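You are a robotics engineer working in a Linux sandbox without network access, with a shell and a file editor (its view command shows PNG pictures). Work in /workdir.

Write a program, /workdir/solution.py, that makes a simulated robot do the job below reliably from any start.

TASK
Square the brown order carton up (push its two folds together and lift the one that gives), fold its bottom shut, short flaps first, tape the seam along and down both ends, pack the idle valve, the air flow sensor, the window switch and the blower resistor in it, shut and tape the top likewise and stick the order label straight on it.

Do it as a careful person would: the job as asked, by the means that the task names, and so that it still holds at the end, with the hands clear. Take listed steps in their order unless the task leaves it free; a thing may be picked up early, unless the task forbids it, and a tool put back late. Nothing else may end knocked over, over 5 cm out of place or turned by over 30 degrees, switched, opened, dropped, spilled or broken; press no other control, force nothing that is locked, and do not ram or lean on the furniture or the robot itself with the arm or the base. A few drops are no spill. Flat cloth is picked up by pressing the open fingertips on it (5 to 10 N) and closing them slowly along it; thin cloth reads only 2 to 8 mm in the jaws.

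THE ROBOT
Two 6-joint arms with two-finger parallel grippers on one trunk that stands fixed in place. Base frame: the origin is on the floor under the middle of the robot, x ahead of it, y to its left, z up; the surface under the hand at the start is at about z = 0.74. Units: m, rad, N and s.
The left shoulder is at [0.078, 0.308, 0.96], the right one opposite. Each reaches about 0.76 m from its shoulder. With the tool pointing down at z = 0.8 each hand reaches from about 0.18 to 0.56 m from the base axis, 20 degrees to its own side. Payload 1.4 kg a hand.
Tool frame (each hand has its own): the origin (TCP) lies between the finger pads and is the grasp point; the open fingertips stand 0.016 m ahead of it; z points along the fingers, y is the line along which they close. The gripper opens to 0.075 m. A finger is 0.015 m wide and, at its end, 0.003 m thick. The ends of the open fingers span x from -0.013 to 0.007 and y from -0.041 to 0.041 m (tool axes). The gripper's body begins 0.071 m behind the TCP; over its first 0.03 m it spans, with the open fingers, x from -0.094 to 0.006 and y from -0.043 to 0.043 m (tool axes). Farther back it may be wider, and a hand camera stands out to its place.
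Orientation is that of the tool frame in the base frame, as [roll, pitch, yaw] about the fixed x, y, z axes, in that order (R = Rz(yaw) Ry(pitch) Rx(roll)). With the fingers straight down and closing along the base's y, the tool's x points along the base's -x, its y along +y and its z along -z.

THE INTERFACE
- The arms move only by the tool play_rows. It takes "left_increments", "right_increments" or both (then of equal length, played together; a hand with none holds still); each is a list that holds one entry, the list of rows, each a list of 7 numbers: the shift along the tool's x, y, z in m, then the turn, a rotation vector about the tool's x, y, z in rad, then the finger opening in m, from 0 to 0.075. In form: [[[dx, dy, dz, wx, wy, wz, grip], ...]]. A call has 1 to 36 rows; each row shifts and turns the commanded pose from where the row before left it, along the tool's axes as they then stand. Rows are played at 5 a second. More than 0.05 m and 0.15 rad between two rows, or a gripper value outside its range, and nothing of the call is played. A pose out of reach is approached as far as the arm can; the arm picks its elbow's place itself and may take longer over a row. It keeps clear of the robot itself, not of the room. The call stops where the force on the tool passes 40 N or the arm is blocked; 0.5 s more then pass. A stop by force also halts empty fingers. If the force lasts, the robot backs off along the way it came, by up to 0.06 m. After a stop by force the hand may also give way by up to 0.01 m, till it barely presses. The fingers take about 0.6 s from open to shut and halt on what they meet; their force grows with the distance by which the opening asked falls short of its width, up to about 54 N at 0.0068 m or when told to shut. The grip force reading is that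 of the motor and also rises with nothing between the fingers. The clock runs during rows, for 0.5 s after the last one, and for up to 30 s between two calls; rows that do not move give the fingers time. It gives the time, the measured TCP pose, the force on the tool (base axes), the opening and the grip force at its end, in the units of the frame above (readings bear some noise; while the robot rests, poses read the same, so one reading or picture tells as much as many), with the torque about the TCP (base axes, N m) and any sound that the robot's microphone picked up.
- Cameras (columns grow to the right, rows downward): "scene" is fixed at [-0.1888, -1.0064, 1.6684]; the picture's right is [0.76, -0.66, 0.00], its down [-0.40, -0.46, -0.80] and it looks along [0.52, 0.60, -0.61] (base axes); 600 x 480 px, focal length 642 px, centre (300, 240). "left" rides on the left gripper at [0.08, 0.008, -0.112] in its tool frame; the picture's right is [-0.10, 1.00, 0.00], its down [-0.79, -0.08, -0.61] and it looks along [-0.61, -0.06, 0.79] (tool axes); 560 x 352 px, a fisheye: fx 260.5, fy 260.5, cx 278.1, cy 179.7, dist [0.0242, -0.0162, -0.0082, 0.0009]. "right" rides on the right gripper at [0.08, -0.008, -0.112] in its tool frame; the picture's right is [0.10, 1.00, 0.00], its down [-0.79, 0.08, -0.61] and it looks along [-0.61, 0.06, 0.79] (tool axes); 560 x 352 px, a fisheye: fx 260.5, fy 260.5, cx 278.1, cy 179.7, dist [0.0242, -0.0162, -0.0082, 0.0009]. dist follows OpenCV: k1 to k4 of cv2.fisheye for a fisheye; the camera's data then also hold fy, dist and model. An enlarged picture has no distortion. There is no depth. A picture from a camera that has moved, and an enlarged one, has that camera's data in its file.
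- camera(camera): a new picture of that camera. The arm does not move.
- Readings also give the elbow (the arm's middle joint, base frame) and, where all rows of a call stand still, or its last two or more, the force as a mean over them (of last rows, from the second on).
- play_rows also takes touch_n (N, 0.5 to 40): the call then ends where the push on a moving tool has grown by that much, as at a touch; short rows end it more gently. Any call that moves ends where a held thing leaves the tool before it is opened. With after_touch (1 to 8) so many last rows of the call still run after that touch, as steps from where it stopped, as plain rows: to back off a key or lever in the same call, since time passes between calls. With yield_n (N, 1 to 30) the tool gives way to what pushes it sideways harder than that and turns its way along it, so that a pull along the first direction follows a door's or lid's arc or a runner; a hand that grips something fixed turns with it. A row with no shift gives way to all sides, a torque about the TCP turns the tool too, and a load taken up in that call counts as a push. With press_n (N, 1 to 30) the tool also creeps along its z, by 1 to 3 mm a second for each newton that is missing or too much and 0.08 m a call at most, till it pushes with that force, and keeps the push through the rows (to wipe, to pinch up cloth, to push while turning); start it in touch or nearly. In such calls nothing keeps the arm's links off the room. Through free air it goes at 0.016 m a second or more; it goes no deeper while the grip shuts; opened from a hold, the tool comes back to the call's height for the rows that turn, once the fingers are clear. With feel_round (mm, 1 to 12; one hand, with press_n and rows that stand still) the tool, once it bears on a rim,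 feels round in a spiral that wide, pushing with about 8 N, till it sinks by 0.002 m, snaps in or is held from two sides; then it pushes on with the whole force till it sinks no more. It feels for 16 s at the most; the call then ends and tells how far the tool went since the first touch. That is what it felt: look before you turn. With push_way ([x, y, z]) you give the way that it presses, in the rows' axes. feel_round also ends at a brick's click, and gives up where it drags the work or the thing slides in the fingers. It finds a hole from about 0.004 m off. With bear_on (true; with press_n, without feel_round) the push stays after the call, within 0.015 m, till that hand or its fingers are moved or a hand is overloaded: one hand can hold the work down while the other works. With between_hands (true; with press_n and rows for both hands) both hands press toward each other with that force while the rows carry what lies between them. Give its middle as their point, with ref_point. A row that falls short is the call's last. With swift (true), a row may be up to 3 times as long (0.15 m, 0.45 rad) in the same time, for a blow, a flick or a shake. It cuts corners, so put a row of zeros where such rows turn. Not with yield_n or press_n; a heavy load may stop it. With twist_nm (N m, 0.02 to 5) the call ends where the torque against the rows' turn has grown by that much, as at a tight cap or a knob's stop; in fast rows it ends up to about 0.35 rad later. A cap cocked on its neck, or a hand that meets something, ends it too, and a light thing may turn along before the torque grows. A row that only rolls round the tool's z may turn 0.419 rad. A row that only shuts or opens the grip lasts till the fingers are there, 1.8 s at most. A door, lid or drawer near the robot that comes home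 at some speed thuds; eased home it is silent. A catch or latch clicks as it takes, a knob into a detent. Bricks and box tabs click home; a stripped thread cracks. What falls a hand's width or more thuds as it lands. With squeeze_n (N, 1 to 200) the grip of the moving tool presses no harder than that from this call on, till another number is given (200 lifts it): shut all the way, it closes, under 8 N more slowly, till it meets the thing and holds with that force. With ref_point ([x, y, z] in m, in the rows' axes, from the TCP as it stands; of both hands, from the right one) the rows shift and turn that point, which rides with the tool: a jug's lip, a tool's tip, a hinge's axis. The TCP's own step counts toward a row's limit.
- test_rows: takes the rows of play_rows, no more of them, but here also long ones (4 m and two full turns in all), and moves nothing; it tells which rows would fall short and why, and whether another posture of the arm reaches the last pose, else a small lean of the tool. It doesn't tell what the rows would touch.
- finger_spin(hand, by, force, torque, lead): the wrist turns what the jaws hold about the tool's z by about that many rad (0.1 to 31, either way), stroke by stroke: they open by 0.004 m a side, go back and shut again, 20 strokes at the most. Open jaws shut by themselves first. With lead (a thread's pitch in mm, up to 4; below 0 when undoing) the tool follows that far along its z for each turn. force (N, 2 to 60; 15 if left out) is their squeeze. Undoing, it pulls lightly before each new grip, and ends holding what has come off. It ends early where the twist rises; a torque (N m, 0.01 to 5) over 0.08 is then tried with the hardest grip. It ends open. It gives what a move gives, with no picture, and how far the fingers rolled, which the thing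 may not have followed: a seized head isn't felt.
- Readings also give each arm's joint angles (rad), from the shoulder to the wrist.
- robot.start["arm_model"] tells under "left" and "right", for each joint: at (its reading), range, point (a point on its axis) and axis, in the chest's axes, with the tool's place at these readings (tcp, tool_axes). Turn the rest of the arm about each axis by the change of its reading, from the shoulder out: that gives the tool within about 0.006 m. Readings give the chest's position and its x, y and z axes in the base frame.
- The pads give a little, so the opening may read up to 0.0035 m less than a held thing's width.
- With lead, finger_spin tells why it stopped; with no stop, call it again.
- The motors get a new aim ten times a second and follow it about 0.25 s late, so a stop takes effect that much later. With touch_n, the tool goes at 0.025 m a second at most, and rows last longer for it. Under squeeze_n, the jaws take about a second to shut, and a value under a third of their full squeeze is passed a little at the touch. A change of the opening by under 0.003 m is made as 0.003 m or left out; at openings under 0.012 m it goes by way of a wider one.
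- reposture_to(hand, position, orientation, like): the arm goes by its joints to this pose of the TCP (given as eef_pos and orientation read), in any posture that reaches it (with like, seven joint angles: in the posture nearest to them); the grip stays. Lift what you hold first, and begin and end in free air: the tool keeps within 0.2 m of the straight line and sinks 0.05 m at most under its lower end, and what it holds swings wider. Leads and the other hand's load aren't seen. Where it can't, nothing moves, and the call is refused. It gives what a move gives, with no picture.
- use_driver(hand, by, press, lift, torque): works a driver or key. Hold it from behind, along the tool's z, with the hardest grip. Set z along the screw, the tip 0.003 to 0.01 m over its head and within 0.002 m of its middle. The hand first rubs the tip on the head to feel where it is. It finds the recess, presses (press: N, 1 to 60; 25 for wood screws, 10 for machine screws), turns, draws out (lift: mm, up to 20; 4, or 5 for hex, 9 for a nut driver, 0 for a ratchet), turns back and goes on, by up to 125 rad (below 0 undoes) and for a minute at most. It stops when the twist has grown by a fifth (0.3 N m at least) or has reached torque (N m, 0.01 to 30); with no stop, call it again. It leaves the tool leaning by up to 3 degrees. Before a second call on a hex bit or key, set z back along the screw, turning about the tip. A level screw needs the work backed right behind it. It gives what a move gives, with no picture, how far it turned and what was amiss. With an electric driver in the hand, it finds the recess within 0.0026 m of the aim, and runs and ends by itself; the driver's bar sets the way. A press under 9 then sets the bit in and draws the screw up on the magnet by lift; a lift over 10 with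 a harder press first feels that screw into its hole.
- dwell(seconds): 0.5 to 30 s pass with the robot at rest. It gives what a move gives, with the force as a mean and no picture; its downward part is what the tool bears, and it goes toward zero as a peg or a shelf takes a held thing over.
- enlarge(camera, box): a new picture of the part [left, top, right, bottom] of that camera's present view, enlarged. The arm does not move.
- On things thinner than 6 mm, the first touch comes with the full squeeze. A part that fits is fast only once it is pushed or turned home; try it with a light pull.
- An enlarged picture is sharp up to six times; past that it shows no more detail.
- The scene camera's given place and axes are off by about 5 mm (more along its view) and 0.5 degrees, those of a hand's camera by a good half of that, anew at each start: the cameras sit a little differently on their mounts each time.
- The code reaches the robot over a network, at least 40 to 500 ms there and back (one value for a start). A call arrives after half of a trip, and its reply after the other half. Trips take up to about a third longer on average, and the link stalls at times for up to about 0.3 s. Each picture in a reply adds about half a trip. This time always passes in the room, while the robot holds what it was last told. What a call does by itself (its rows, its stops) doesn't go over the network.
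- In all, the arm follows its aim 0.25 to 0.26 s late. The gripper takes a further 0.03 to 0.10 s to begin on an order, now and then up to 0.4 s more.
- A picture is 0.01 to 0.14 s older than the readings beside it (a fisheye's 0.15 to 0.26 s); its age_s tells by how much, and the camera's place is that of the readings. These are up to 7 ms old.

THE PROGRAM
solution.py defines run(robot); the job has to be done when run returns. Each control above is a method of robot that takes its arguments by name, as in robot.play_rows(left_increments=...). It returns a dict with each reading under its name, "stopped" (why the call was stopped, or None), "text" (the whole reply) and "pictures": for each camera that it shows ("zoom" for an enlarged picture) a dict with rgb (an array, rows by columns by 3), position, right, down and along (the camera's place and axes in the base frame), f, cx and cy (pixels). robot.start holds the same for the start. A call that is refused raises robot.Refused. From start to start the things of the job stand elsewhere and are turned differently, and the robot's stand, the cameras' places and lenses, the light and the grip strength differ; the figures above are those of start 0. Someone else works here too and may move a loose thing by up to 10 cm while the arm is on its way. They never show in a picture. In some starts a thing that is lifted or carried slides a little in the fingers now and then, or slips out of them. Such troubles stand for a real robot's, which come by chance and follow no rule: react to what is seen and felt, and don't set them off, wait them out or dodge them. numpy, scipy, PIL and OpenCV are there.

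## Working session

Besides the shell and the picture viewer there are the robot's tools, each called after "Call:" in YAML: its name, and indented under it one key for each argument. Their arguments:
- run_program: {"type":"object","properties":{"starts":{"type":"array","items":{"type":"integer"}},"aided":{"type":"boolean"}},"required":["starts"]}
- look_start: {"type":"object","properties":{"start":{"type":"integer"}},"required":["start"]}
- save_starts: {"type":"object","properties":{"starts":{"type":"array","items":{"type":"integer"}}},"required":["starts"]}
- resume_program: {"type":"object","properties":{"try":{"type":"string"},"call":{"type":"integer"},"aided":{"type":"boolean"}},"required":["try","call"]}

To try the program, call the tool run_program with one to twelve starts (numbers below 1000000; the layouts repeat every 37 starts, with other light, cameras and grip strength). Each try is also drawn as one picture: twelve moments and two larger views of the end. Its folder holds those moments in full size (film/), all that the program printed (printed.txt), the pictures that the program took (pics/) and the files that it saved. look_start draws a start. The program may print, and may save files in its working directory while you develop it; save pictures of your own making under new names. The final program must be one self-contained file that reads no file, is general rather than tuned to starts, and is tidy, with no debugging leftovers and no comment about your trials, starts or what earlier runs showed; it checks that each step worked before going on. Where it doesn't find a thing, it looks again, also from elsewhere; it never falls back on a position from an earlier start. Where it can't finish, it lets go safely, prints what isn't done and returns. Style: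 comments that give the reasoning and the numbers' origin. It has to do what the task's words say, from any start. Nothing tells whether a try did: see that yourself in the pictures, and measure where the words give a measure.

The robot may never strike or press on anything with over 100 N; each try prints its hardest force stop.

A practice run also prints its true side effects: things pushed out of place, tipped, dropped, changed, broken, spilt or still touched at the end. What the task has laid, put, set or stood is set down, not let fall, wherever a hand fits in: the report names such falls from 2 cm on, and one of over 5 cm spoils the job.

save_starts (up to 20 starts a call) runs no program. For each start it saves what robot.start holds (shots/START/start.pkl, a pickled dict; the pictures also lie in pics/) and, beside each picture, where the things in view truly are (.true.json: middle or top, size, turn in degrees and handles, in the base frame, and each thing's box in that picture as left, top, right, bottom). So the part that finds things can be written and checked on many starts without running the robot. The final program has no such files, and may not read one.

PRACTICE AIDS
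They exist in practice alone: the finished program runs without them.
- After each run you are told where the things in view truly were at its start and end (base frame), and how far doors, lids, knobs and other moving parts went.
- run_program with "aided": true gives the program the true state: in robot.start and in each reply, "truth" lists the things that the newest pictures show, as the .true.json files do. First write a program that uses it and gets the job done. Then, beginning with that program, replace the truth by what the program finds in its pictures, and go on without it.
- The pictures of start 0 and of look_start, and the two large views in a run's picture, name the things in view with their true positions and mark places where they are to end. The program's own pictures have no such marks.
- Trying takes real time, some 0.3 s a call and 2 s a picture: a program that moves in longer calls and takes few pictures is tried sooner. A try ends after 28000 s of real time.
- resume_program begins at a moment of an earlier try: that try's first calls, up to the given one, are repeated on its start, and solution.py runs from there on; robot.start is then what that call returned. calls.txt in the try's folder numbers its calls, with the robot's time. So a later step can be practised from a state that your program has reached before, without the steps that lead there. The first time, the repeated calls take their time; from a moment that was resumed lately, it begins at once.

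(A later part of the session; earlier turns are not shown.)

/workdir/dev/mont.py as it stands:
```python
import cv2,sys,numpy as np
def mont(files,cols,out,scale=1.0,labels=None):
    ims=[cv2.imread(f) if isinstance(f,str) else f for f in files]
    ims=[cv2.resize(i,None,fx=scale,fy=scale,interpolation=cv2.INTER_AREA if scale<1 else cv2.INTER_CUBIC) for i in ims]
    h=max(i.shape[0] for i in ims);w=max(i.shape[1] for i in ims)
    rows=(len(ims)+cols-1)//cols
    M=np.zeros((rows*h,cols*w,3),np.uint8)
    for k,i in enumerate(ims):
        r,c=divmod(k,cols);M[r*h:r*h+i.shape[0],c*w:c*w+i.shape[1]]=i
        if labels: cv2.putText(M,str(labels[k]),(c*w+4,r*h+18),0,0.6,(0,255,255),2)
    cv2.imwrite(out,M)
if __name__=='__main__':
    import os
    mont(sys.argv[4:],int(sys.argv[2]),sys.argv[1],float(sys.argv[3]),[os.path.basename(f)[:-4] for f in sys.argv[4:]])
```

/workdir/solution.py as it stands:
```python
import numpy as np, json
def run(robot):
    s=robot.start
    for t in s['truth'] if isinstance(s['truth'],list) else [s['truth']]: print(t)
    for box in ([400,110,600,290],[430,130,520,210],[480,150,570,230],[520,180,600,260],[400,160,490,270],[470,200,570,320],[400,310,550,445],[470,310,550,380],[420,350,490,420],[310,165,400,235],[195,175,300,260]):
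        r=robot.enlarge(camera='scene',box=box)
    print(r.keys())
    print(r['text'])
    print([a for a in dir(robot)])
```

View /workdir/tmp/a.png

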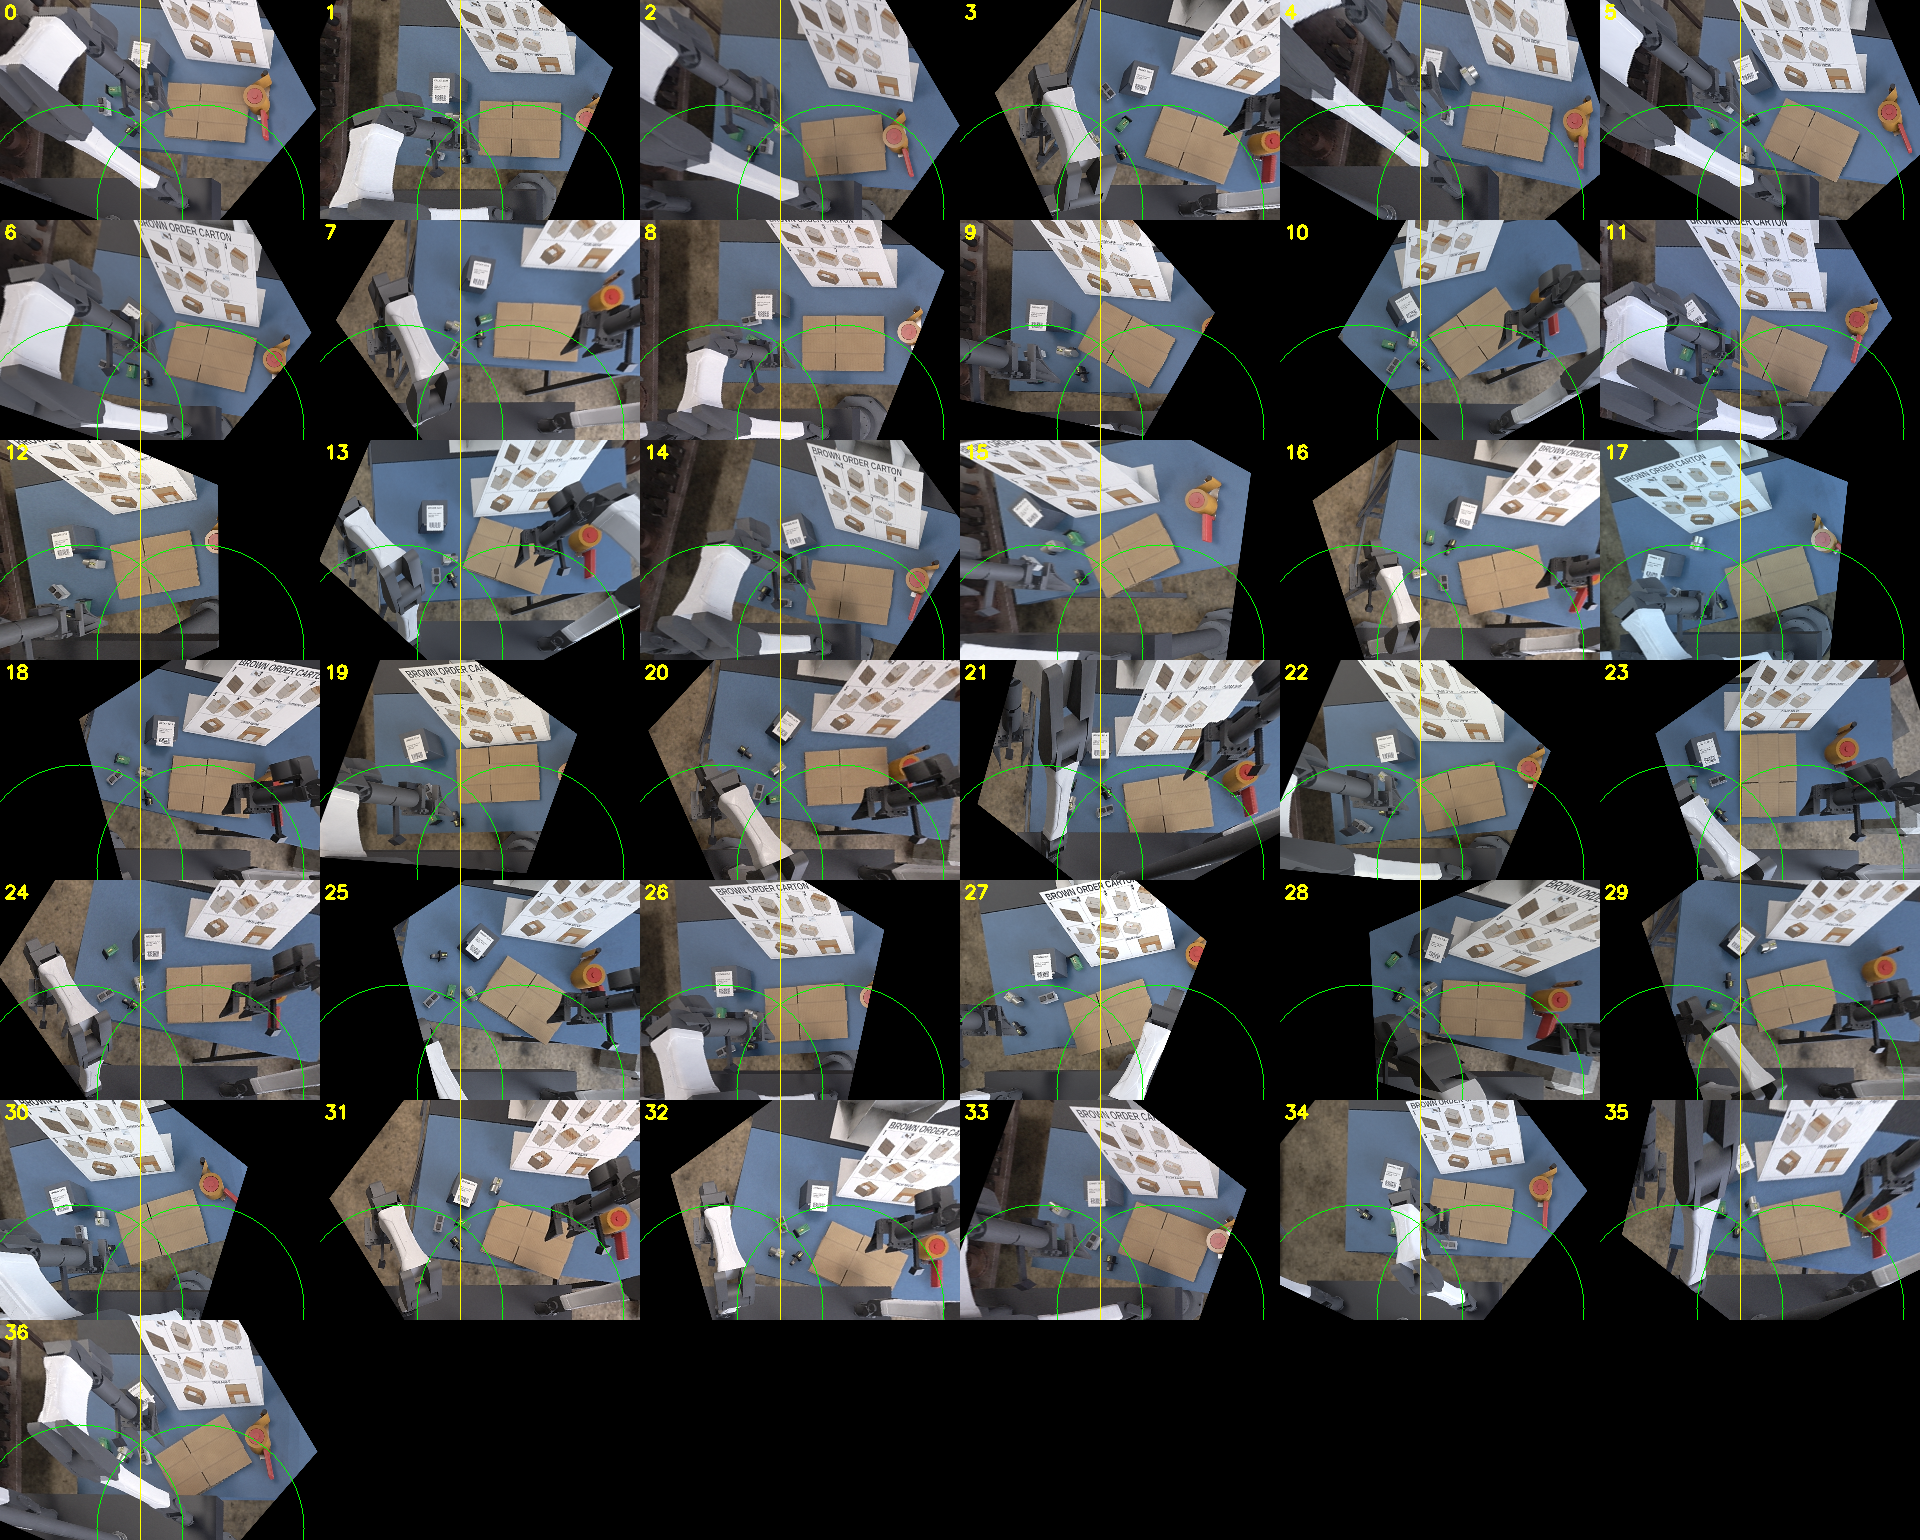

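```bash
cd /workdir && cat > dev/kin.py <<'E'
import numpy as np
from scipy.spatial.transform import Rotation as Rot

def unit(v):
    v = np.asarray(v, float)
    return v / np.linalg.norm(v)
def rot(axis, deg):
    return Rot.from_rotvec(unit(axis) * np.radians(deg)).as_matrix()
def pose(p, R=np.eye(3)):
    T = np.eye(4); T[:3, :3] = R; T[:3, 3] = p
    return T
def inv(T):
    return pose(-T[:3, :3].T @ T[:3, 3], T[:3, :3].T)
def at(T, p):
    return np.asarray(p, float) @ T[:3, :3].T + T[:3, 3]
def frame_zx(z, x):
    z = unit(z); x = unit(np.asarray(x, float) - z * (z @ np.asarray(x, float)))
    return np.column_stack([x, np.cross(z, x), z])
def frame_zy(z, y):
    z = unit(z); y = unit(np.asarray(y, float) - z * (z @ np.asarray(y, float)))
    return np.column_stack([np.cross(y, z), y, z])
X, Y, Z = np.eye(3)
def fk_model(m, q, chest=(0,0,0.96)):
    T = np.eye(4); pts=[]
    for i in range(7):
        a = np.array(m['axis'][i]); p = np.array(m['point'][i])
        if np.linalg.norm(a) < .5: continue
        pts.append(at(T,p)+chest)
        R = Rot.from_rotvec(unit(a) * (q[i] - m['at'][i])).as_matrix()
        T = T @ pose(p - R @ p, R)
    T = T @ pose(m['tcp'], np.array(m['tool_axes']).T)
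    T[:3, 3] += chest
    return T,pts
UPPER, FORE, WRIST = 0.264, 0.2523, 0.074
FORE_BEND = np.arctan2(0.06, 0.245)
WRIST_IN_TOOL = np.array([-0.044, 0, -0.1663])
LO = np.array([-2.58, -1.536, 0.035, -1.536, -1.536, -2.059])
HI = np.array([2.58, 2.059, 3.054, 1.536, 1.536, 2.059])
def ik(side, T):
    """returns q(6) in own convention, spare reach(m), points"""
    base = np.array([0.06, 0.3 if side == 'left' else -0.3, 0.96])
    W = at(T, WRIST_IN_TOOL) - base
    q1 = np.arctan2(W[1], W[0])
    er = np.array([np.cos(q1), np.sin(q1), 0]); et = np.array([-er[1], er[0], 0])
    z = T[:3, 2]
    phi = np.arctan2(z @ er, z[2]) % (2*np.pi)   # from up, toward out
    q5 = np.arcsin(np.clip(z @ et, -1, 1))
    d = np.sin(phi) * er + np.cos(phi) * Z
    x0 = np.cos(phi) * er - np.sin(phi) * Z
    q6 = np.arctan2(np.cross(x0, T[:3, 0]) @ z, x0 @ T[:3, 0])
    J4 = W - WRIST * d
    r, h = J4 @ er - 0.02, J4[2]
    D = np.hypot(r, h)
    bend = np.arccos(np.clip((D * D - UPPER ** 2 - FORE ** 2) / (2 * UPPER * FORE), -1, 1))
    q2 = np.arctan2(r, h) - np.arctan2(FORE * np.sin(bend), UPPER + FORE * np.cos(bend))
    q3 = bend + FORE_BEND
    q4 = phi - q2 - q3
    S = base + 0.02 * er
    E = S + UPPER * (np.sin(q2) * er + np.cos(q2) * Z)
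    return np.array([q1, q2, q3, q4, q5, q6]), UPPER + FORE - D, np.array([S, E, J4 + base, W + base])
def margin(side, T):
    q, spare, _ = ik(side, T)
    return min(np.min(q - LO), np.min(HI - q), spare * 10)
E
python3 - <<'E'
import sys,pickle;sys.path.insert(0,'/workdir/dev')
from kin import *
np.set_printoptions(precision=4,suppress=True)
s=pickle.load(open('/workdir/shots/0/start.pkl','rb'))
for side in ['left','right']:
    m=s['arm_model'][side]
    for q in [m['at'],[.3,.5,0,1.2,.4,1.0,.7],[-.5,.9,0,2.0,-1.1,2.3,-1.2]]:
        T,p=fk_model(m,q)
        print(side,q,ik(side,T)[0])
E
cat > dev/base.py <<'E'
import time, pickle
np.set_printoptions(precision=4, suppress=True, linewidth=200)
SIDES = ('left', 'right')
class Rig:
    def __init__(s, robot):
        s.robot = robot; s.r = dict(robot.start); s.n = 0
        s.truth = {}
        s.take(robot.start)
        if 'left_eef_pos' not in s.r: s.take(robot.dwell(seconds=0.5))
        s.cmd = {h: s.meas(h) for h in SIDES}
        s.grip = {h: float(np.clip(s.r[h + '_finger_gap'], 0, .075)) for h in SIDES}
    def take(s, r):
        s.r.update(r)
        for t in r.get('truth', []): s.truth[t['name'].replace('brown order carton ', '')] = t
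        return r
    def meas(s, h):
        return pose(s.r[h + '_eef_pos'], Rot.from_euler('xyz', s.r[h + '_orientation']).as_matrix())
    def force(s, h): return np.array(s.r[h + '_ft_force'])
    def play(s, paths, grips=None, **kw):
        """paths: {hand: [T...]} dense"""
        n = max(len(p) for p in paths.values())
        for h, g in (grips or {}).items(): s.grip[h] = g
        for i in range(0, n, 36):
            args = {}
            for h, p in paths.items():
                rows = []; cur = s.cmd[h]
                for T in (list(p) + [p[-1]] * (n - len(p)))[i:i + 36]:
                    D = inv(cur) @ T; cur = T
                    rows.append([*map(float, D[:3, 3]), *map(float, Rot.from_matrix(D[:3, :3]).as_rotvec()), float(s.grip[h])])
                args[h + '_increments'] = [rows]; s.cmd[h] = cur
            r = s.take(s.robot.play_rows(**args, **kw))
            if r['stopped']:
                print('STOPPED', r['stopped'])
                for h in paths: s.cmd[h] = s.meas(h)
                return r['stopped']
    def go(s, left=None, right=None, step=0.03, turn=0.12, grips=None, hold=0, **kw):
        way = {h: (w if isinstance(w, list) else [w]) for h, w in (('left', left), ('right', right)) if w is not None}
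        m = max(len(w) for w in way.values())
        paths = {h: [] for h in way}; cur = {h: s.cmd[h] for h in way}
        for k in range(m):
            tg = {h: w[min(k, len(w) - 1)] for h, w in way.items()}
            rv = {h: Rot.from_matrix(cur[h][:3, :3].T @ tg[h][:3, :3]).as_rotvec() for h in way}
            n = int(np.ceil(max(max(np.linalg.norm(tg[h][:3, 3] - cur[h][:3, 3]) / step, np.linalg.norm(rv[h]) / turn, 1e-9) for h in way)))
            for h in way:
                for i in range(1, n + 1):
                    t = i / n
                    paths[h].append(pose(cur[h][:3, 3] * (1 - t) + tg[h][:3, 3] * t, cur[h][:3, :3] @ Rot.from_rotvec(rv[h] * t).as_matrix()))
            cur = tg
        for h in way: paths[h] += [paths[h][-1]] * hold
        return s.play(paths, grips, **kw)
    def setgrip(s, h, g, n=3, **kw):
        return s.play({h: [s.cmd[h]] * n}, {h: g}, **kw)
    def rep(s, h, tag=''):
        m = s.meas(h); c = s.cmd[h]
        print(tag, h, 't=%.1f' % s.r['clock'], 'cmd', c[:3, 3], 'err mm', ((m[:3, 3] - c[:3, 3]) * 1000).round(1), 'deg', np.degrees(Rot.from_matrix(m[:3, :3] @ c[:3, :3].T).as_rotvec()).round(1), 'F', s.force(h), 'gap', s.r[h + '_finger_gap'], s.r[h + '_finger_force'])
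    def cam(s, c):
        return s.take(s.robot.camera(camera=c))['pictures'][c]
    def zoom(s, c, box):
        return s.take(s.robot.enlarge(camera=c, box=[int(b) for b in box]))['pictures']['zoom']
DOWN = frame_zx(-Z, -X)
E
cat > dev/mk.sh <<'E'
#!/bin/bash
# usage: mk.sh mod1 mod2 ... (stdin = experiment)
cd /workdir; (for m in "$@"; do cat dev/$m.py; echo; done; cat) > solution.py; python3 -m py_compile solution.py
E
chmod +x dev/mk.sh; dev/mk.sh kin base <<'E'
def run(robot):
    import os
    print(os.getcwd())
    g=Rig(robot)
    h='right'
    for p in ([.42,-.6,.98],[.42,-.6,.98],[.42,-.6,.98],[.45,-.62,.90],[.42,-.6,.98]):
        t=time.time()
        g.go(right=pose(p,DOWN)); g.rep(h); print(time.time()-t, list(g.r['pictures']))
    print(g.r['text'])
    g.cam('right')
    for p,R in (([.55,-.65,.90],rot(Y,-10)@DOWN),([.48,-.62,.88],rot(Y,10)@DOWN),([.55,-.55,.88],rot(Z,-45)@rot(Y,-20)@DOWN)):
        T=pose(p,R); print(margin(h,T))
        g.go(right=T); g.rep(h); print(g.r['text'][-300:])
        g.cam('right')
    print(g.truth.get('red tape gun'))
    print(robot.test_rows(right_increments=[[[0,0,.5,0,0,0,0.07]]])['text'])
E
```

```text
left [-0.39706, 0.1131, 0.0, 1.67726, 1.36869, 1.57586, -0.38205] [0.3972 0.1128 1.6777 1.3684 0.005  0.3822]
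left [0.3, 0.5, 0, 1.2, 0.4, 1.0, 0.7] [-0.3001  0.4998  1.2004  0.3998 -0.5707 -0.7   ]
left [-0.5, 0.9, 0, 2.0, -1.1, 2.3, -1.2] [ 0.5001  0.8994  2.0004 -1.0999  0.7291  1.2001]
right [0.0007, 0.32795, 0.0, 1.54322, 1.27095, 1.55666, -0.02059] [ 0.0005  0.3276  1.5436  1.2708  0.0141 -0.0208]
right [0.3, 0.5, 0, 1.2, 0.4, 1.0, 0.7] [0.3    0.4997 1.2004 0.3998 0.5707 0.6999]
right [-0.5, 0.9, 0, 2.0, -1.1, 2.3, -1.2] [-0.5002  0.8995  2.0004 -1.1001 -0.7291 -1.2002]
```

Call:
run_program:
  starts: [2]
  aided: true

```text
start 2: the program ran to its end; ended at 11 s after 13 calls; force stops 0; side effects: none; picture: runs/004_start2/film.png
truly, at the start (base frame, m): brown order carton middle [0.357, -0.234, 0.747], turned -85.0 degrees; idle valve middle [0.457, -0.018, 0.764], turned 14.0 degrees; brown order carton inside top [0.313, -0.238, 0.834], turned -85.0 degrees; air flow sensor middle [0.325, 0.133, 0.759], turned 167.0 degrees; window switch middle [0.36, 0.055, 0.761], turned -8.0 degrees; blower resistor middle [0.426, 0.206, 0.761], turned 163.0 degrees; order label middle [0.56, 0.063, 0.821], turned -86.0 degrees; brown order carton left wall middle [0.354, -0.199, 0.754], turned to 2.0 degrees (shut 90.0, open 0.0); brown order carton left bottom flap middle [0.265, -0.207, 0.754], turned to 0.0 degrees (shut 90.0, open 0.0); brown order carton front bottom flap middle [0.264, -0.242, 0.747], turned to 0.0 degrees (shut 90.0, open 0.0); brown order carton left top flap middle [0.444, -0.192, 0.754], turned to 0.0 degrees (shut 90.0, open 0.0); brown order carton front top flap middle [0.451, -0.226, 0.747], turned to 0.0 degrees (shut 90.0, open 0.0); brown order carton back wall middle [0.372, -0.404, 0.757], turned to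 178.0 degrees (shut 90.0, open 0.0); brown order carton back bottom flap middle [0.278, -0.412, 0.757], turned to 0.0 degrees (shut 90.0, open 0.0); brown order carton back top flap middle [0.465, -0.396, 0.757], turned to 0.0 degrees (shut 90.0, open 0.0); brown order carton right bottom flap middle [0.285, -0.446, 0.75], turned to -0.0 degrees (shut 90.0, open 0.0)
truly, at the end (base frame, m): brown order carton middle [0.357, -0.234, 0.747], turned -85.0 degrees; idle valve middle [0.457, -0.018, 0.764], turned 14.0 degrees; brown order carton inside top [0.313, -0.238, 0.834], turned -85.0 degrees; air flow sensor middle [0.325, 0.133, 0.759], turned 167.0 degrees; window switch middle [0.36, 0.055, 0.761], turned -8.0 degrees; blower resistor middle [0.426, 0.206, 0.761], turned 163.0 degrees; order label middle [0.56, 0.063, 0.821], turned -86.0 degrees; brown order carton back top flap middle [0.465, -0.396, 0.757], turned to 0.0 degrees (shut 90.0, open 0.0); leaflet middle [0.718, -0.469, 0.878], turned -100.0 degrees; brown order carton back wall middle [0.372, -0.404, 0.757], turned to 178.0 degrees (shut 90.0, open 0.0); red tape gun middle [0.353, -0.604, 0.775], turned 15.0 degrees; brown order carton right bottom flap middle [0.285, -0.446, 0.75], turned to -0.0 degrees (shut 90.0, open 0.0); brown order carton back bottom flap middle [0.278, -0.412, 0.757], turned to 0.0 degrees (shut 90.0, open 0.0); brown order carton front top flap middle [0.451, -0.226, 0.747], turned to 0.0 degrees (shut 90.0, open 0.0); brown order carton left top flap middle [0.444, -0.192, 0.754], turned to 0.0 degrees (shut 90.0, open 0.0); brown order carton left wall middle [0.354, -0.199, 0.754], turned to 2.0 degrees (shut 90.0, open 0.0)
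truly, parts that move: brown order carton left wall turns from 90 (shut) to 0 (open) degrees: 2 at the start, 2 to 2 on the way, 2 at the end; brown order carton left bottom flap turns from 90 (shut) to 0 (open) degrees: 0 at the start, 0 to 0 on the way, 0 at the end; brown order carton front bottom flap turns from 90 (shut) to 0 (open) degrees: 0 at the start, 0 to 0 on the way, 0 at the end; brown order carton left top flap turns from 90 (shut) to 0 (open) degrees: 0 at the start, 0 to 0 on the way, 0 at the end; brown order carton front top flap turns from 90 (shut) to 0 (open) degrees: 0 at the start, 0 to 0 on the way, 0 at the end; brown order carton back wall turns from 90 (shut) to 0 (open) degrees: 178 at the start, 178 to 178 on the way, 178 at the end; brown order carton back bottom flap turns from 90 (shut) to 0 (open) degrees: 0 at the start, 0 to 0 on the way, 0 at the end; brown order carton back top flap turns from 90 (shut) to 0 (open) degrees: 0 at the start, 0 to 0 on the way, 0 at the end
 [-0.7  1.  -3.6] gap 0.075 0.1
0.8800592422485352 []
clock: 6.6
left_eef_pos: [0.2936, 0.4084, 0.9831]
left_orientation: [-3.138, -0.016, -3.128]
left_ft_force: [-0.1, 0.5, 0.6]
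left_wrist_torque: [-0.03, 0.03, 0.01]
left_finger_gap: 0.075
left_finger_force: 0.0
left_joint angles: [-0.374, 0.113, 0.0, 1.696, 1.347, 1.573, -0.361]
left_elbow: [0.1061, 0.3181, 1.2219]
right_eef_pos: [0.4019, -0.5053, 0.9593]
right_orientation: [3.136, -0.007, -3.142]
right_ft_force: [-0.7, 1.0, -3.6]
right_wrist_torque: [-0.02, -0.07, -0.06]
right_finger_gap: 0.075
right_finger_force: 0.1
right_joint angles: [-0.489, 0.698, 0.0, 0.967, 1.485, 1.571, -0.489]
right_elbow: [0.2272, -0.389, 1.1621]
right joints allow a turn about the tool's z of: [2.618, -1.571]
chest position: [0.0, 0.0002, 0.96]
chest axes: [[1.0, 0.0, 0.0], [0.0, 1.0, 0.0], [0.0, 0.0, 1.0]]
-0.9559737399692081
 right t=8.1 cmd [ 0.55 -0.65  0.9 ] err mm [-89.6 117.4  40.7] deg [-1.3  4.6  0. ] F [-4.7  2.6 -1.1] gap 0.075 0.1
ut of reach, approached as far as the arm can: row 4 (row 4: joint 4 at its end (1 is at the shoulder); short by 0.028 m and 0.017 rad)
right joints allow a turn about the tool's z of: [0.175, -1.571]
chest position: [0.0, 0.0002, 0.96]
chest axes: [[1.0, 0.0, 0.0], [0.0, 1.0, 0.0], [0.0, 0.0, 1.0]]
-0.8059126471479006
 right t=8.9 cmd [ 0.48 -0.62  0.88] err mm [-28.3  93.8  50.2] deg [  0.  -12.7   0.3] F [ 3.4 -2.7  1.5] gap 0.075 0.0
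ut of reach, approached as far as the arm can: row 1 (row 1: joint 4 at its end (1 is at the shoulder); short by 0.007 m and 0.035 rad)
right joints allow a turn about the tool's z of: [0.175, -1.571]
chest position: [0.0, 0.0002, 0.96]
chest axes: [[1.0, 0.0, 0.0], [0.0, 1.0, 0.0], [0.0, 0.0, 1.0]]
-0.006887686564229778
 right t=11.1 cmd [ 0.55 -0.55  0.88] err mm [-40.5 101.4  50.2] deg [ 1.3 -8.5  2.9] F [ 6.9 -2.8  0.7] gap 0.075 0.0
.075
right_finger_force: 0.0
right_joint angles: [-0.333, 0.529, 0.0, 1.375, 0.785, 1.637, 0.408]
right_elbow: [0.2049, -0.3499, 1.188]
right joints allow a turn about the tool's z of: [1.571, -2.618]
chest position: [0.0, 0.0002, 0.96]
chest axes: [[1.0, 0.0, 0.0], [0.0, 1.0, 0.0], [0.0, 0.0, 1.0]]
{'name': 'red tape gun', 'centre': [0.353, -0.604, 0.775], 'size': [0.307, 0.125, 0.058], 'yaw': 15.0, 'tilt': 0, 'foot_top_z': [0.746, 0.804], 'handles': [[0.267, -0.645, 0.775]]}
right hand would fall short: row 1 (row 1: the arm is stretched; short by 0.217 m and 0.0 rad; no clear posture reaches the last pose from here)
```

```bash
cd /workdir && head -12 runs/004_start2/printed.txt; cat runs/004_start2/calls.txt; python3 dev/mont.py tmp/a.png 2 1.5 $(ls runs/004_start2/pics/*right.png | tail -4)
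```

```text
/workdir/runs/004_start2
 right t=2.8 cmd [ 0.42 -0.6   0.98] err mm [-18.4  94.7  -3.8] deg [-0.5 -1.2 -1.1] F [-7.5  3.5 -4.1] gap 0.075 0.0
1.6902070045471191 []
 right t=3.5 cmd [ 0.42 -0.6   0.98] err mm [-20.8  95.3  -3.3] deg [-0.3 -0.6 -0.4] F [-6.6  3.3 -3.1] gap 0.075 0.1
0.48034143447875977 []
 right t=4.2 cmd [ 0.42 -0.6   0.98] err mm [-20.8  95.3  -3.3] deg [-0.3 -0.6 -0.4] F [-6.   3.5 -2.9] gap 0.075 0.0
0.4569857120513916 []
 right t=5.5 cmd [ 0.45 -0.62  0.9 ] err mm [-21.   96.4   2.4] deg [-0.2 -0.5 -0.2] F [2.1 0.1 1. ] gap 0.075 0.0
0.7669851779937744 []
 right t=6.6 cmd [ 0.42 -0.6   0.98] err mm [-18.1  94.7 -20.7] deg [ 0.3  0.4 -0. ] F [-0.7  1.  -3.6] gap 0.075 0.1
0.8800592422485352 []
clock: 6.6
1 2.8 s play_rows
2 3.5 s play_rows
3 4.2 s play_rows
4 5.5 s play_rows
5 6.6 s play_rows
6 6.7 s camera
7 8.1 s play_rows
8 8.1 s camera
9 8.9 s play_rows
10 8.9 s camera
11 11.1 s play_rows
12 11.2 s camera
13 11.3 s test_rows
```

View /workdir/tmp/a.png

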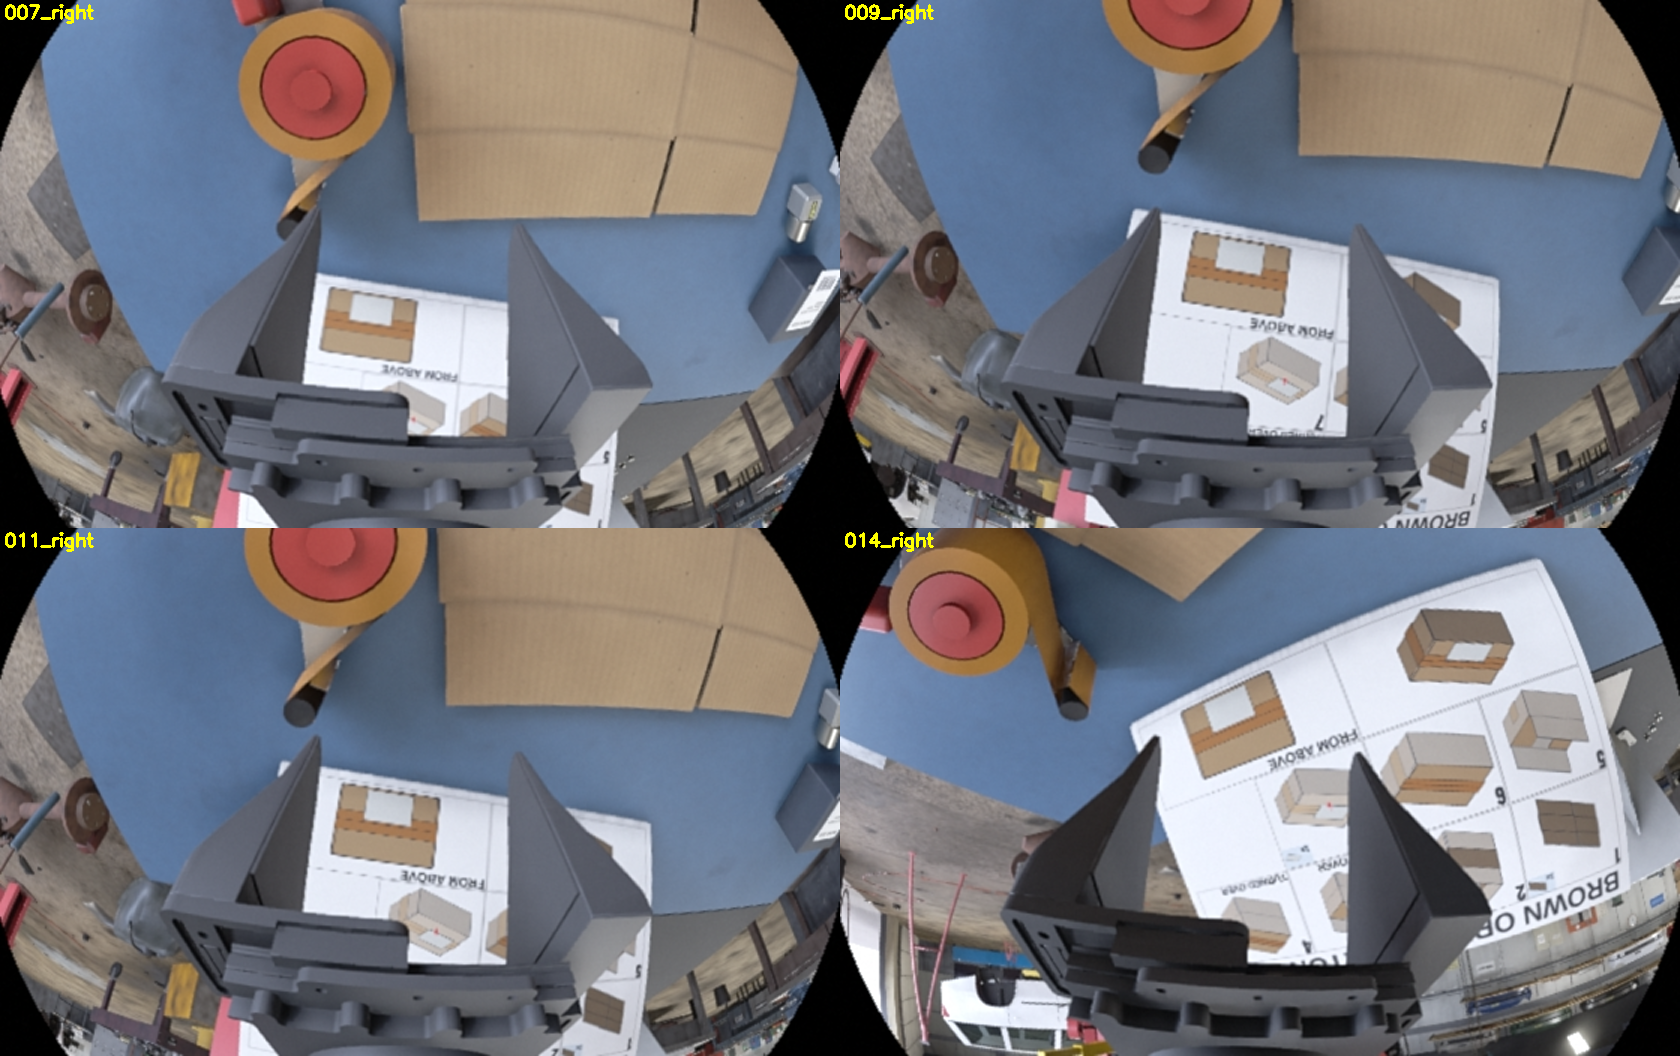

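View /workdir/runs/004_start2/film.png

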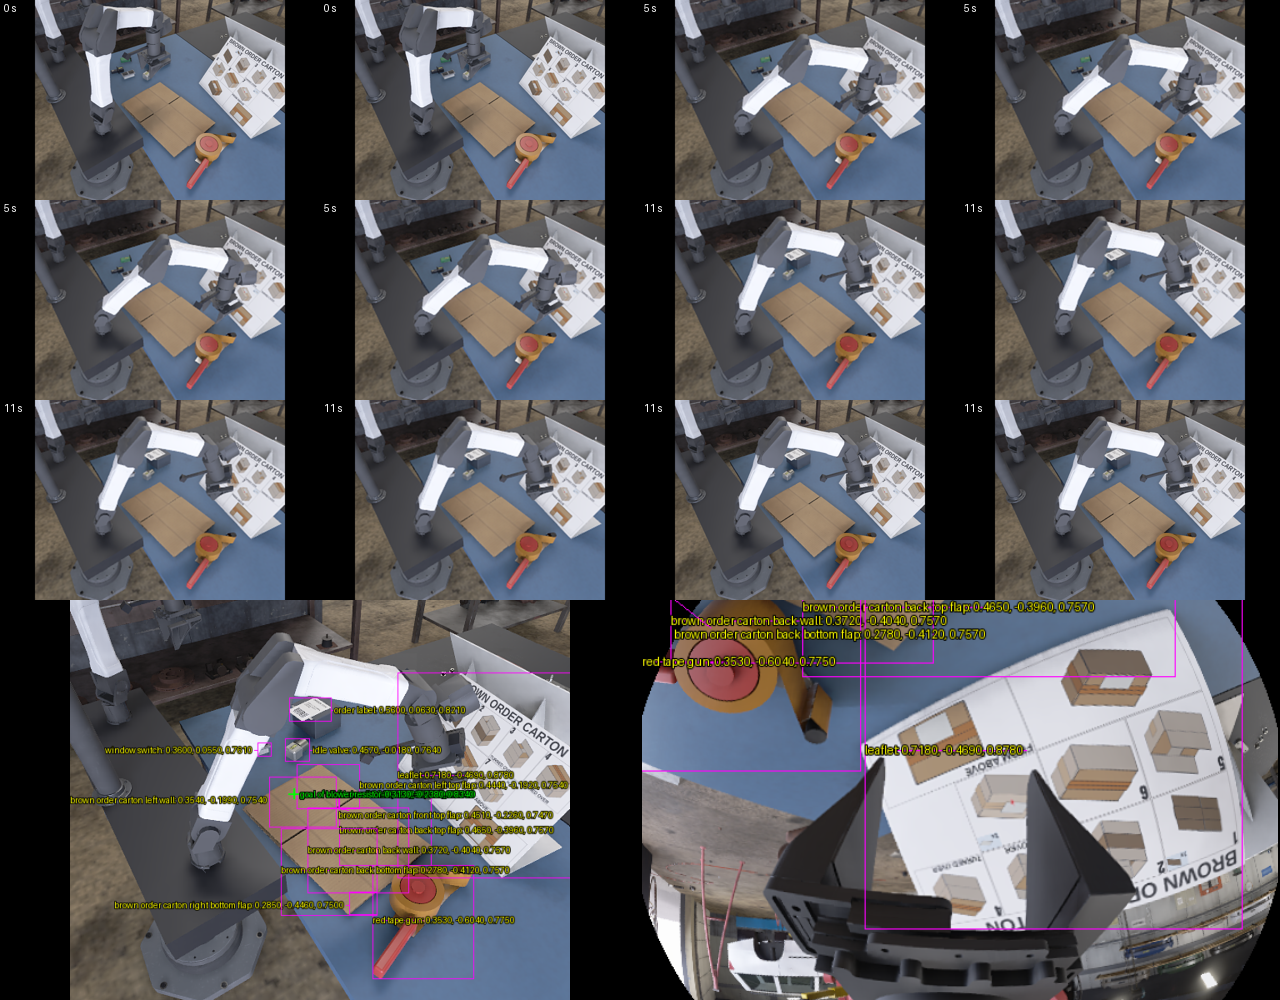

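```bash
cd /workdir && python3 - <<'E'
import re
s=open('dev/base.py').read()
s=s.replace("""            if r['stopped']:
""","""            if 'out of reach' in r['text']: r['stopped'] = r['stopped'] or [l for l in r['text'].split('\\n') if 'out of reach' in l][0]
            for l in r['text'].split('\\n'):
                if not l.startswith(('clock', 'left_', 'right_', 'chest', 'left joints', 'right joints')): print('   >>', l)
            if r['stopped']:
""")
s=s.replace("""        for h, g in (grips or {}).items(): s.grip[h] = g
""","""        for h, g in (grips or {}).items(): s.grip[h] = g
        for h, p in paths.items():
            m = [margin(h, T) for T in p]
            if min(m) < 0.02: print('   !! margin', h, round(min(m), 3), ik(h, p[int(np.argmin(m))])[:2])
""")
open('dev/base.py','w').write(s)
E
dev/mk.sh kin base <<'E'
def proj(p,P):
    d=np.asarray(P)-p['position']; z=d@p['along']
    return np.array([d@p['right']/z*p['f']+p['cx'],d@p['down']/z*p['f']+p['cy']])
def run(robot):
    g=Rig(robot)
    h='right'
    for p in ([.35,-.3,.9],[.35,-.3,.9],[.35,-.3,.85],[.35,-.3,.9],[.40,-.3,.9],[.35,-.3,.9],[.35,-.25,.9],[.35,-.3,.9],[.35,-.3,.895],[.35,-.3,.89],[.35,-.3,.885],[.35,-.3,.88],[.35,-.3,.875],[.35,-.3,.88],[.35,-.3,.885],[.35,-.3,.89],[.35,-.3,.895],[.35,-.3,.9]):
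        g.go(right=pose(p,DOWN),hold=2); g.rep(h); print('      dq', np.degrees(ik(h,g.meas(h))[0]-ik(h,g.cmd[h])[0]).round(2))
    sc=robot.start['pictures']['scene']
    P=np.array([.5,-.2,1.05]); v=unit(P-sc['position'])
    z=unit(X-v*(v@X))
    for R in (frame_zy(z,v),frame_zx(z,v)):
        T=pose(P+.1*z,R)
        g.go(right=T,hold=2); g.rep(h)
        c=proj(sc,P)
        g.zoom('scene',[c[0]-150,c[1]-120,c[0]+150,c[1]+120])
        pickle.dump(g.meas(h),open('m%d.pkl'%g.n,'wb')); g.n+=1
    g.setgrip(h,0)
    g.zoom('scene',[c[0]-150,c[1]-120,c[0]+150,c[1]+120])
    g.cam('right')
E
```

```text
(no output)
```

Call:
run_program:
  starts: [12]

```text
start 12: the program ran to its end; ended at 34 s after 25 calls; force stops 0; side effects: none; picture: runs/005_start12/film.png
truly, at the start (base frame, m): idle valve middle [0.483, 0.214, 0.759], turned 80.0 degrees; brown order carton inside top [0.418, 0.004, 0.829], turned -80.0 degrees; air flow sensor middle [0.234, 0.353, 0.754], turned 81.0 degrees; window switch middle [0.346, 0.389, 0.756], turned 45.0 degrees; blower resistor middle [0.275, 0.27, 0.756], turned 174.0 degrees; order label middle [0.566, 0.279, 0.816], turned -80.0 degrees; brown order carton front bottom flap middle [0.37, -0.005, 0.743], turned to 0.0 degrees (shut 90.0, open 0.0); brown order carton left bottom flap middle [0.367, 0.03, 0.749], turned to 0.0 degrees (shut 90.0, open 0.0); brown order carton back bottom flap middle [0.4, -0.172, 0.752], turned to 0.0 degrees (shut 90.0, open 0.0); brown order carton left wall middle [0.456, 0.046, 0.749], turned to 2.0 degrees (shut 90.0, open 0.0); brown order carton right bottom flap middle [0.41, -0.206, 0.746], turned to -0.0 degrees (shut 90.0, open 0.0); brown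 order carton back wall middle [0.492, -0.155, 0.752], turned to 178.0 degrees (shut 90.0, open 0.0); brown order carton right wall middle [0.498, -0.19, 0.746], turned to 2.0 degrees (shut 90.0, open 0.0); brown order carton left top flap middle [0.544, 0.062, 0.749], turned to 0.0 degrees (shut 90.0, open 0.0); brown order carton front top flap middle [0.554, 0.028, 0.743], turned to 0.0 degrees (shut 90.0, open 0.0); label feeder middle [0.592, 0.284, 0.778], turned -80.0 degrees
truly, at the end (base frame, m): idle valve middle [0.483, 0.214, 0.759], turned 80.0 degrees; brown order carton inside top [0.418, 0.004, 0.829], turned -80.0 degrees; air flow sensor middle [0.234, 0.353, 0.754], turned 81.0 degrees; window switch middle [0.346, 0.389, 0.756], turned 45.0 degrees; blower resistor middle [0.275, 0.27, 0.756], turned 174.0 degrees; order label middle [0.566, 0.279, 0.816], turned -80.0 degrees; brown order carton back top flap middle [0.584, -0.139, 0.752], turned to 0.0 degrees (shut 90.0, open 0.0); brown order carton right top flap middle [0.587, -0.174, 0.746], turned to -0.0 degrees (shut 90.0, open 0.0); brown order carton back wall middle [0.492, -0.155, 0.752], turned to 178.0 degrees (shut 90.0, open 0.0); brown order carton right wall middle [0.498, -0.19, 0.746], turned to 2.0 degrees (shut 90.0, open 0.0); brown order carton left bottom flap middle [0.367, 0.03, 0.749], turned to 0.0 degrees (shut 90.0, open 0.0); red tape gun middle [0.554, -0.42, 0.77], turned 20.0 degrees; brown order carton right bottom flap middle [0.41, -0.206, 0.746], turned to -0.0 degrees (shut 90.0, open 0.0); brown order carton back bottom flap middle [0.4, -0.172, 0.752], turned to 0.0 degrees (shut 90.0, open 0.0); leaflet middle [0.859, -0.054, 0.873], turned -80.0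 degrees; brown order carton left wall middle [0.456, 0.046, 0.749], turned to 2.0 degrees (shut 90.0, open 0.0)
truly, parts that move: brown order carton front bottom flap turns from 90 (shut) to 0 (open) degrees: 0 at the start, 0 to 0 on the way, 0 at the end; brown order carton left bottom flap turns from 90 (shut) to 0 (open) degrees: 0 at the start, 0 to 0 on the way, 0 at the end; brown order carton back bottom flap turns from 90 (shut) to 0 (open) degrees: 0 at the start, 0 to 0 on the way, 0 at the end; brown order carton left wall turns from 90 (shut) to 0 (open) degrees: 2 at the start, 2 to 2 on the way, 2 at the end; brown order carton right bottom flap turns from 90 (shut) to 0 (open) degrees: -0 at the start, -0 to -0 on the way, -0 at the end; brown order carton back wall turns from 90 (shut) to 0 (open) degrees: 178 at the start, 178 to 178 on the way, 178 at the end; brown order carton right wall turns from 90 (shut) to 0 (open) degrees: 2 at the start, 2 to 2 on the way, 2 at the end; brown order carton left top flap turns from 90 (shut) to 0 (open) degrees: 0 at the start, 0 to 0 on the way, 0 at the end
cmd [ 0.4 -0.3  0.9] err mm [-2.6 -1.1 -0.4] deg [-0.8 -0.6 -0.6] F [-5.9  0.2 -0.7] gap 0.0749 0.3
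      dq [ 0.11 -1.08  1.58 -1.07 -0.79  0.71]
 right t=9.7 cmd [ 0.35 -0.3   0.9 ] err mm [ 1.  -1.2 -3.6] deg [-0.8  0.8 -0.6] F [5.  0.5 1.2] gap 0.0749 0.0
      dq [ 0.1   1.18 -0.54  0.17 -0.77  0.7 ]
 right t=11.0 cmd [ 0.35 -0.25  0.9 ] err mm [-2.2 -4.5 -3.7] deg [-0.7  0.7  0.6] F [-0.4 -0.2 -0.9] gap 0.0749 0.0
      dq [-0.32  0.43  0.46 -0.05 -0.62 -0.93]
 right t=12.4 cmd [ 0.35 -0.3   0.9 ] err mm [ 1.3  1.  -3.6] deg [-0.6  0.7 -0.7] F [4.1 1.  0.5] gap 0.0749 0.0
      dq [ 0.37  1.14 -0.51  0.07 -0.59  1.09]
 right t=13.6 cmd [ 0.35  -0.3    0.895] err mm [ 2.7  0.8 -0.5] deg [-0.6  0.3 -0.6] F [4.3 0.5 0.9] gap 0.0749 0.1
      dq [ 0.35  0.86 -0.96  0.39 -0.6   0.96]
 right t=14.8 cmd [ 0.35 -0.3   0.89] err mm [2.3 0.4 0.6] deg [-0.6  0.1 -0.5] F [2.5 0.8 1. ] gap 0.0749 0.0
      dq [ 0.3   0.54 -0.84  0.42 -0.61  0.8 ]
 right t=15.9 cmd [ 0.35  -0.3    0.885] err mm [4.2 0.6 3.4] deg [-0.6 -0.5 -0.5] F [1.8 0.8 1. ] gap 0.0749 0.1
      dq [ 0.34  0.15 -1.1   0.45 -0.61  0.83]
 right t=17.1 cmd [ 0.35 -0.3   0.88] err mm [3.1 0.6 4.2] deg [-0.6 -0.6 -0.5] F [1.5 0.  1.7] gap 0.0749 0.0
      dq [ 0.34 -0.21 -0.84  0.49 -0.62  0.83]
 right t=18.3 cmd [ 0.35  -0.3    0.875] err mm [4.  0.5 6.7] deg [-0.6 -0.9 -0.5] F [1.4 0.6 2.2] gap 0.0749 0.0
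      dq [ 0.33 -0.55 -1.06  0.7  -0.62  0.82]
 right t=19.4 cmd [ 0.35 -0.3   0.88] err mm [3.8 0.5 1.8] deg [-0.6 -0.9 -0.5] F [0.7 1.  1.7] gap 0.0749 0.1
      dq [ 0.33 -0.2  -0.34 -0.37 -0.62  0.82]
 right t=20.6 cmd [ 0.35  -0.3    0.885] err mm [ 1.4  0.5 -2.8] deg [-0.6 -0.3 -0.5] F [-0.6  0.3 -0.6] gap 0.0749 0.0
      dq [ 0.32  0.24  0.3  -0.83 -0.61  0.82]
 right t=21.8 cmd [ 0.35 -0.3   0.89] err mm [-3.9  0.8 -6.4] deg [-0.6  0.9 -0.5] F [-1.2 -0.6 -2.7] gap 0.0749 0.1
      dq [ 0.37  0.52  1.03 -0.63 -0.59  0.86]
 right t=23.0 cmd [ 0.35  -0.3    0.895] err mm [-4.5  0.6 -8.6] deg [-0.6  1.3 -0.5] F [-1.7  0.9 -1.4] gap 0.0749 0.1
      dq [ 0.34  0.9   1.14 -0.71 -0.59  0.83]
 right t=24.1 cmd [ 0.35 -0.3   0.9 ] err mm [ -5.5   0.5 -10.5] deg [-0.6  1.8 -0.5] F [-0.2  1.8 -2.7] gap 0.0749 0.0
      dq [ 0.32  1.27  1.21 -0.64 -0.58  0.81]
 right t=28.1 cmd [ 0.5999 -0.2032  1.0525] err mm [-3.6 -5.   4.7] deg [ 0.9  0.  -0.9] F [-2.3 -0.4  0.9] gap 0.0749 0.2
 right t=32.0 cmd [ 0.5999 -0.2032  1.0525] err mm [ 3.4  1.  -3.4] deg [-1.2  0.8 -0.4] F [3.3 1.5 0.5] gap 0.0749 0.1
```

```bash
cd /workdir && ls runs/005_start12/pics; python3 - <<'E'
import sys,pickle,json,cv2,glob;sys.path.insert(0,'/workdir/dev')
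from kin import *
from mont import mont
fs=sorted(glob.glob('runs/005_start12/pics/*zoom.png'))
ims=[]
for k,f in enumerate(fs):
    p=json.load(open(f[:-3]+'json'));im=cv2.imread(f);T=pickle.load(open('runs/005_start12/m%d.pkl'%min(k,1),'rb'))
    r=0.0005
    A,B=np.meshgrid(np.arange(-.14,.14,r),np.arange(-.3,.04,r),indexing='ij')
    P=np.stack([A,A*0,B],-1) if k==0 else np.stack([A*0-.02,A,B],-1)
    P=at(T,P)-p['position'];d=P@p['along']
    o=cv2.remap(im,(P@p['right']/d*p['f']+p['cx']).astype('f'),(P@p['down']/d*p['f']+p['cy']).astype('f'),1)
    o=np.clip(o*1.5,0,255).astype('uint8')
    for a in np.arange(-.14,.14,.02):
        y=int((a+.14)/r);cv2.line(o,(0,y),(o.shape[1],y),(0,255,255),1);cv2.putText(o,'%.2f'%a,(0,y-2),0,.4,(0,0,255))
    for a in np.arange(-.3,.04,.02):
        y=int((a+.3)/r);cv2.line(o,(y,0),(y,o.shape[0]),(0,255,255),1);cv2.putText(o,'%d'%round(a*100),(y+2,o.shape[0]-4),0,.4,(0,0,255))
    ims.append(o)
ims.append(cv2.imread(sorted(glob.glob('runs/005_start12/pics/*right.png'))[-1]))
mont(ims,2,'tmp/a.png')
E
```

```text
000_left.json
000_left.png
000_right.json
000_right.png
000_scene.json
000_scene.png
025_zoom.json
025_zoom.png
027_zoom.json
027_zoom.png
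030_zoom.json
030_zoom.png
031_right.json
031_right.png
```

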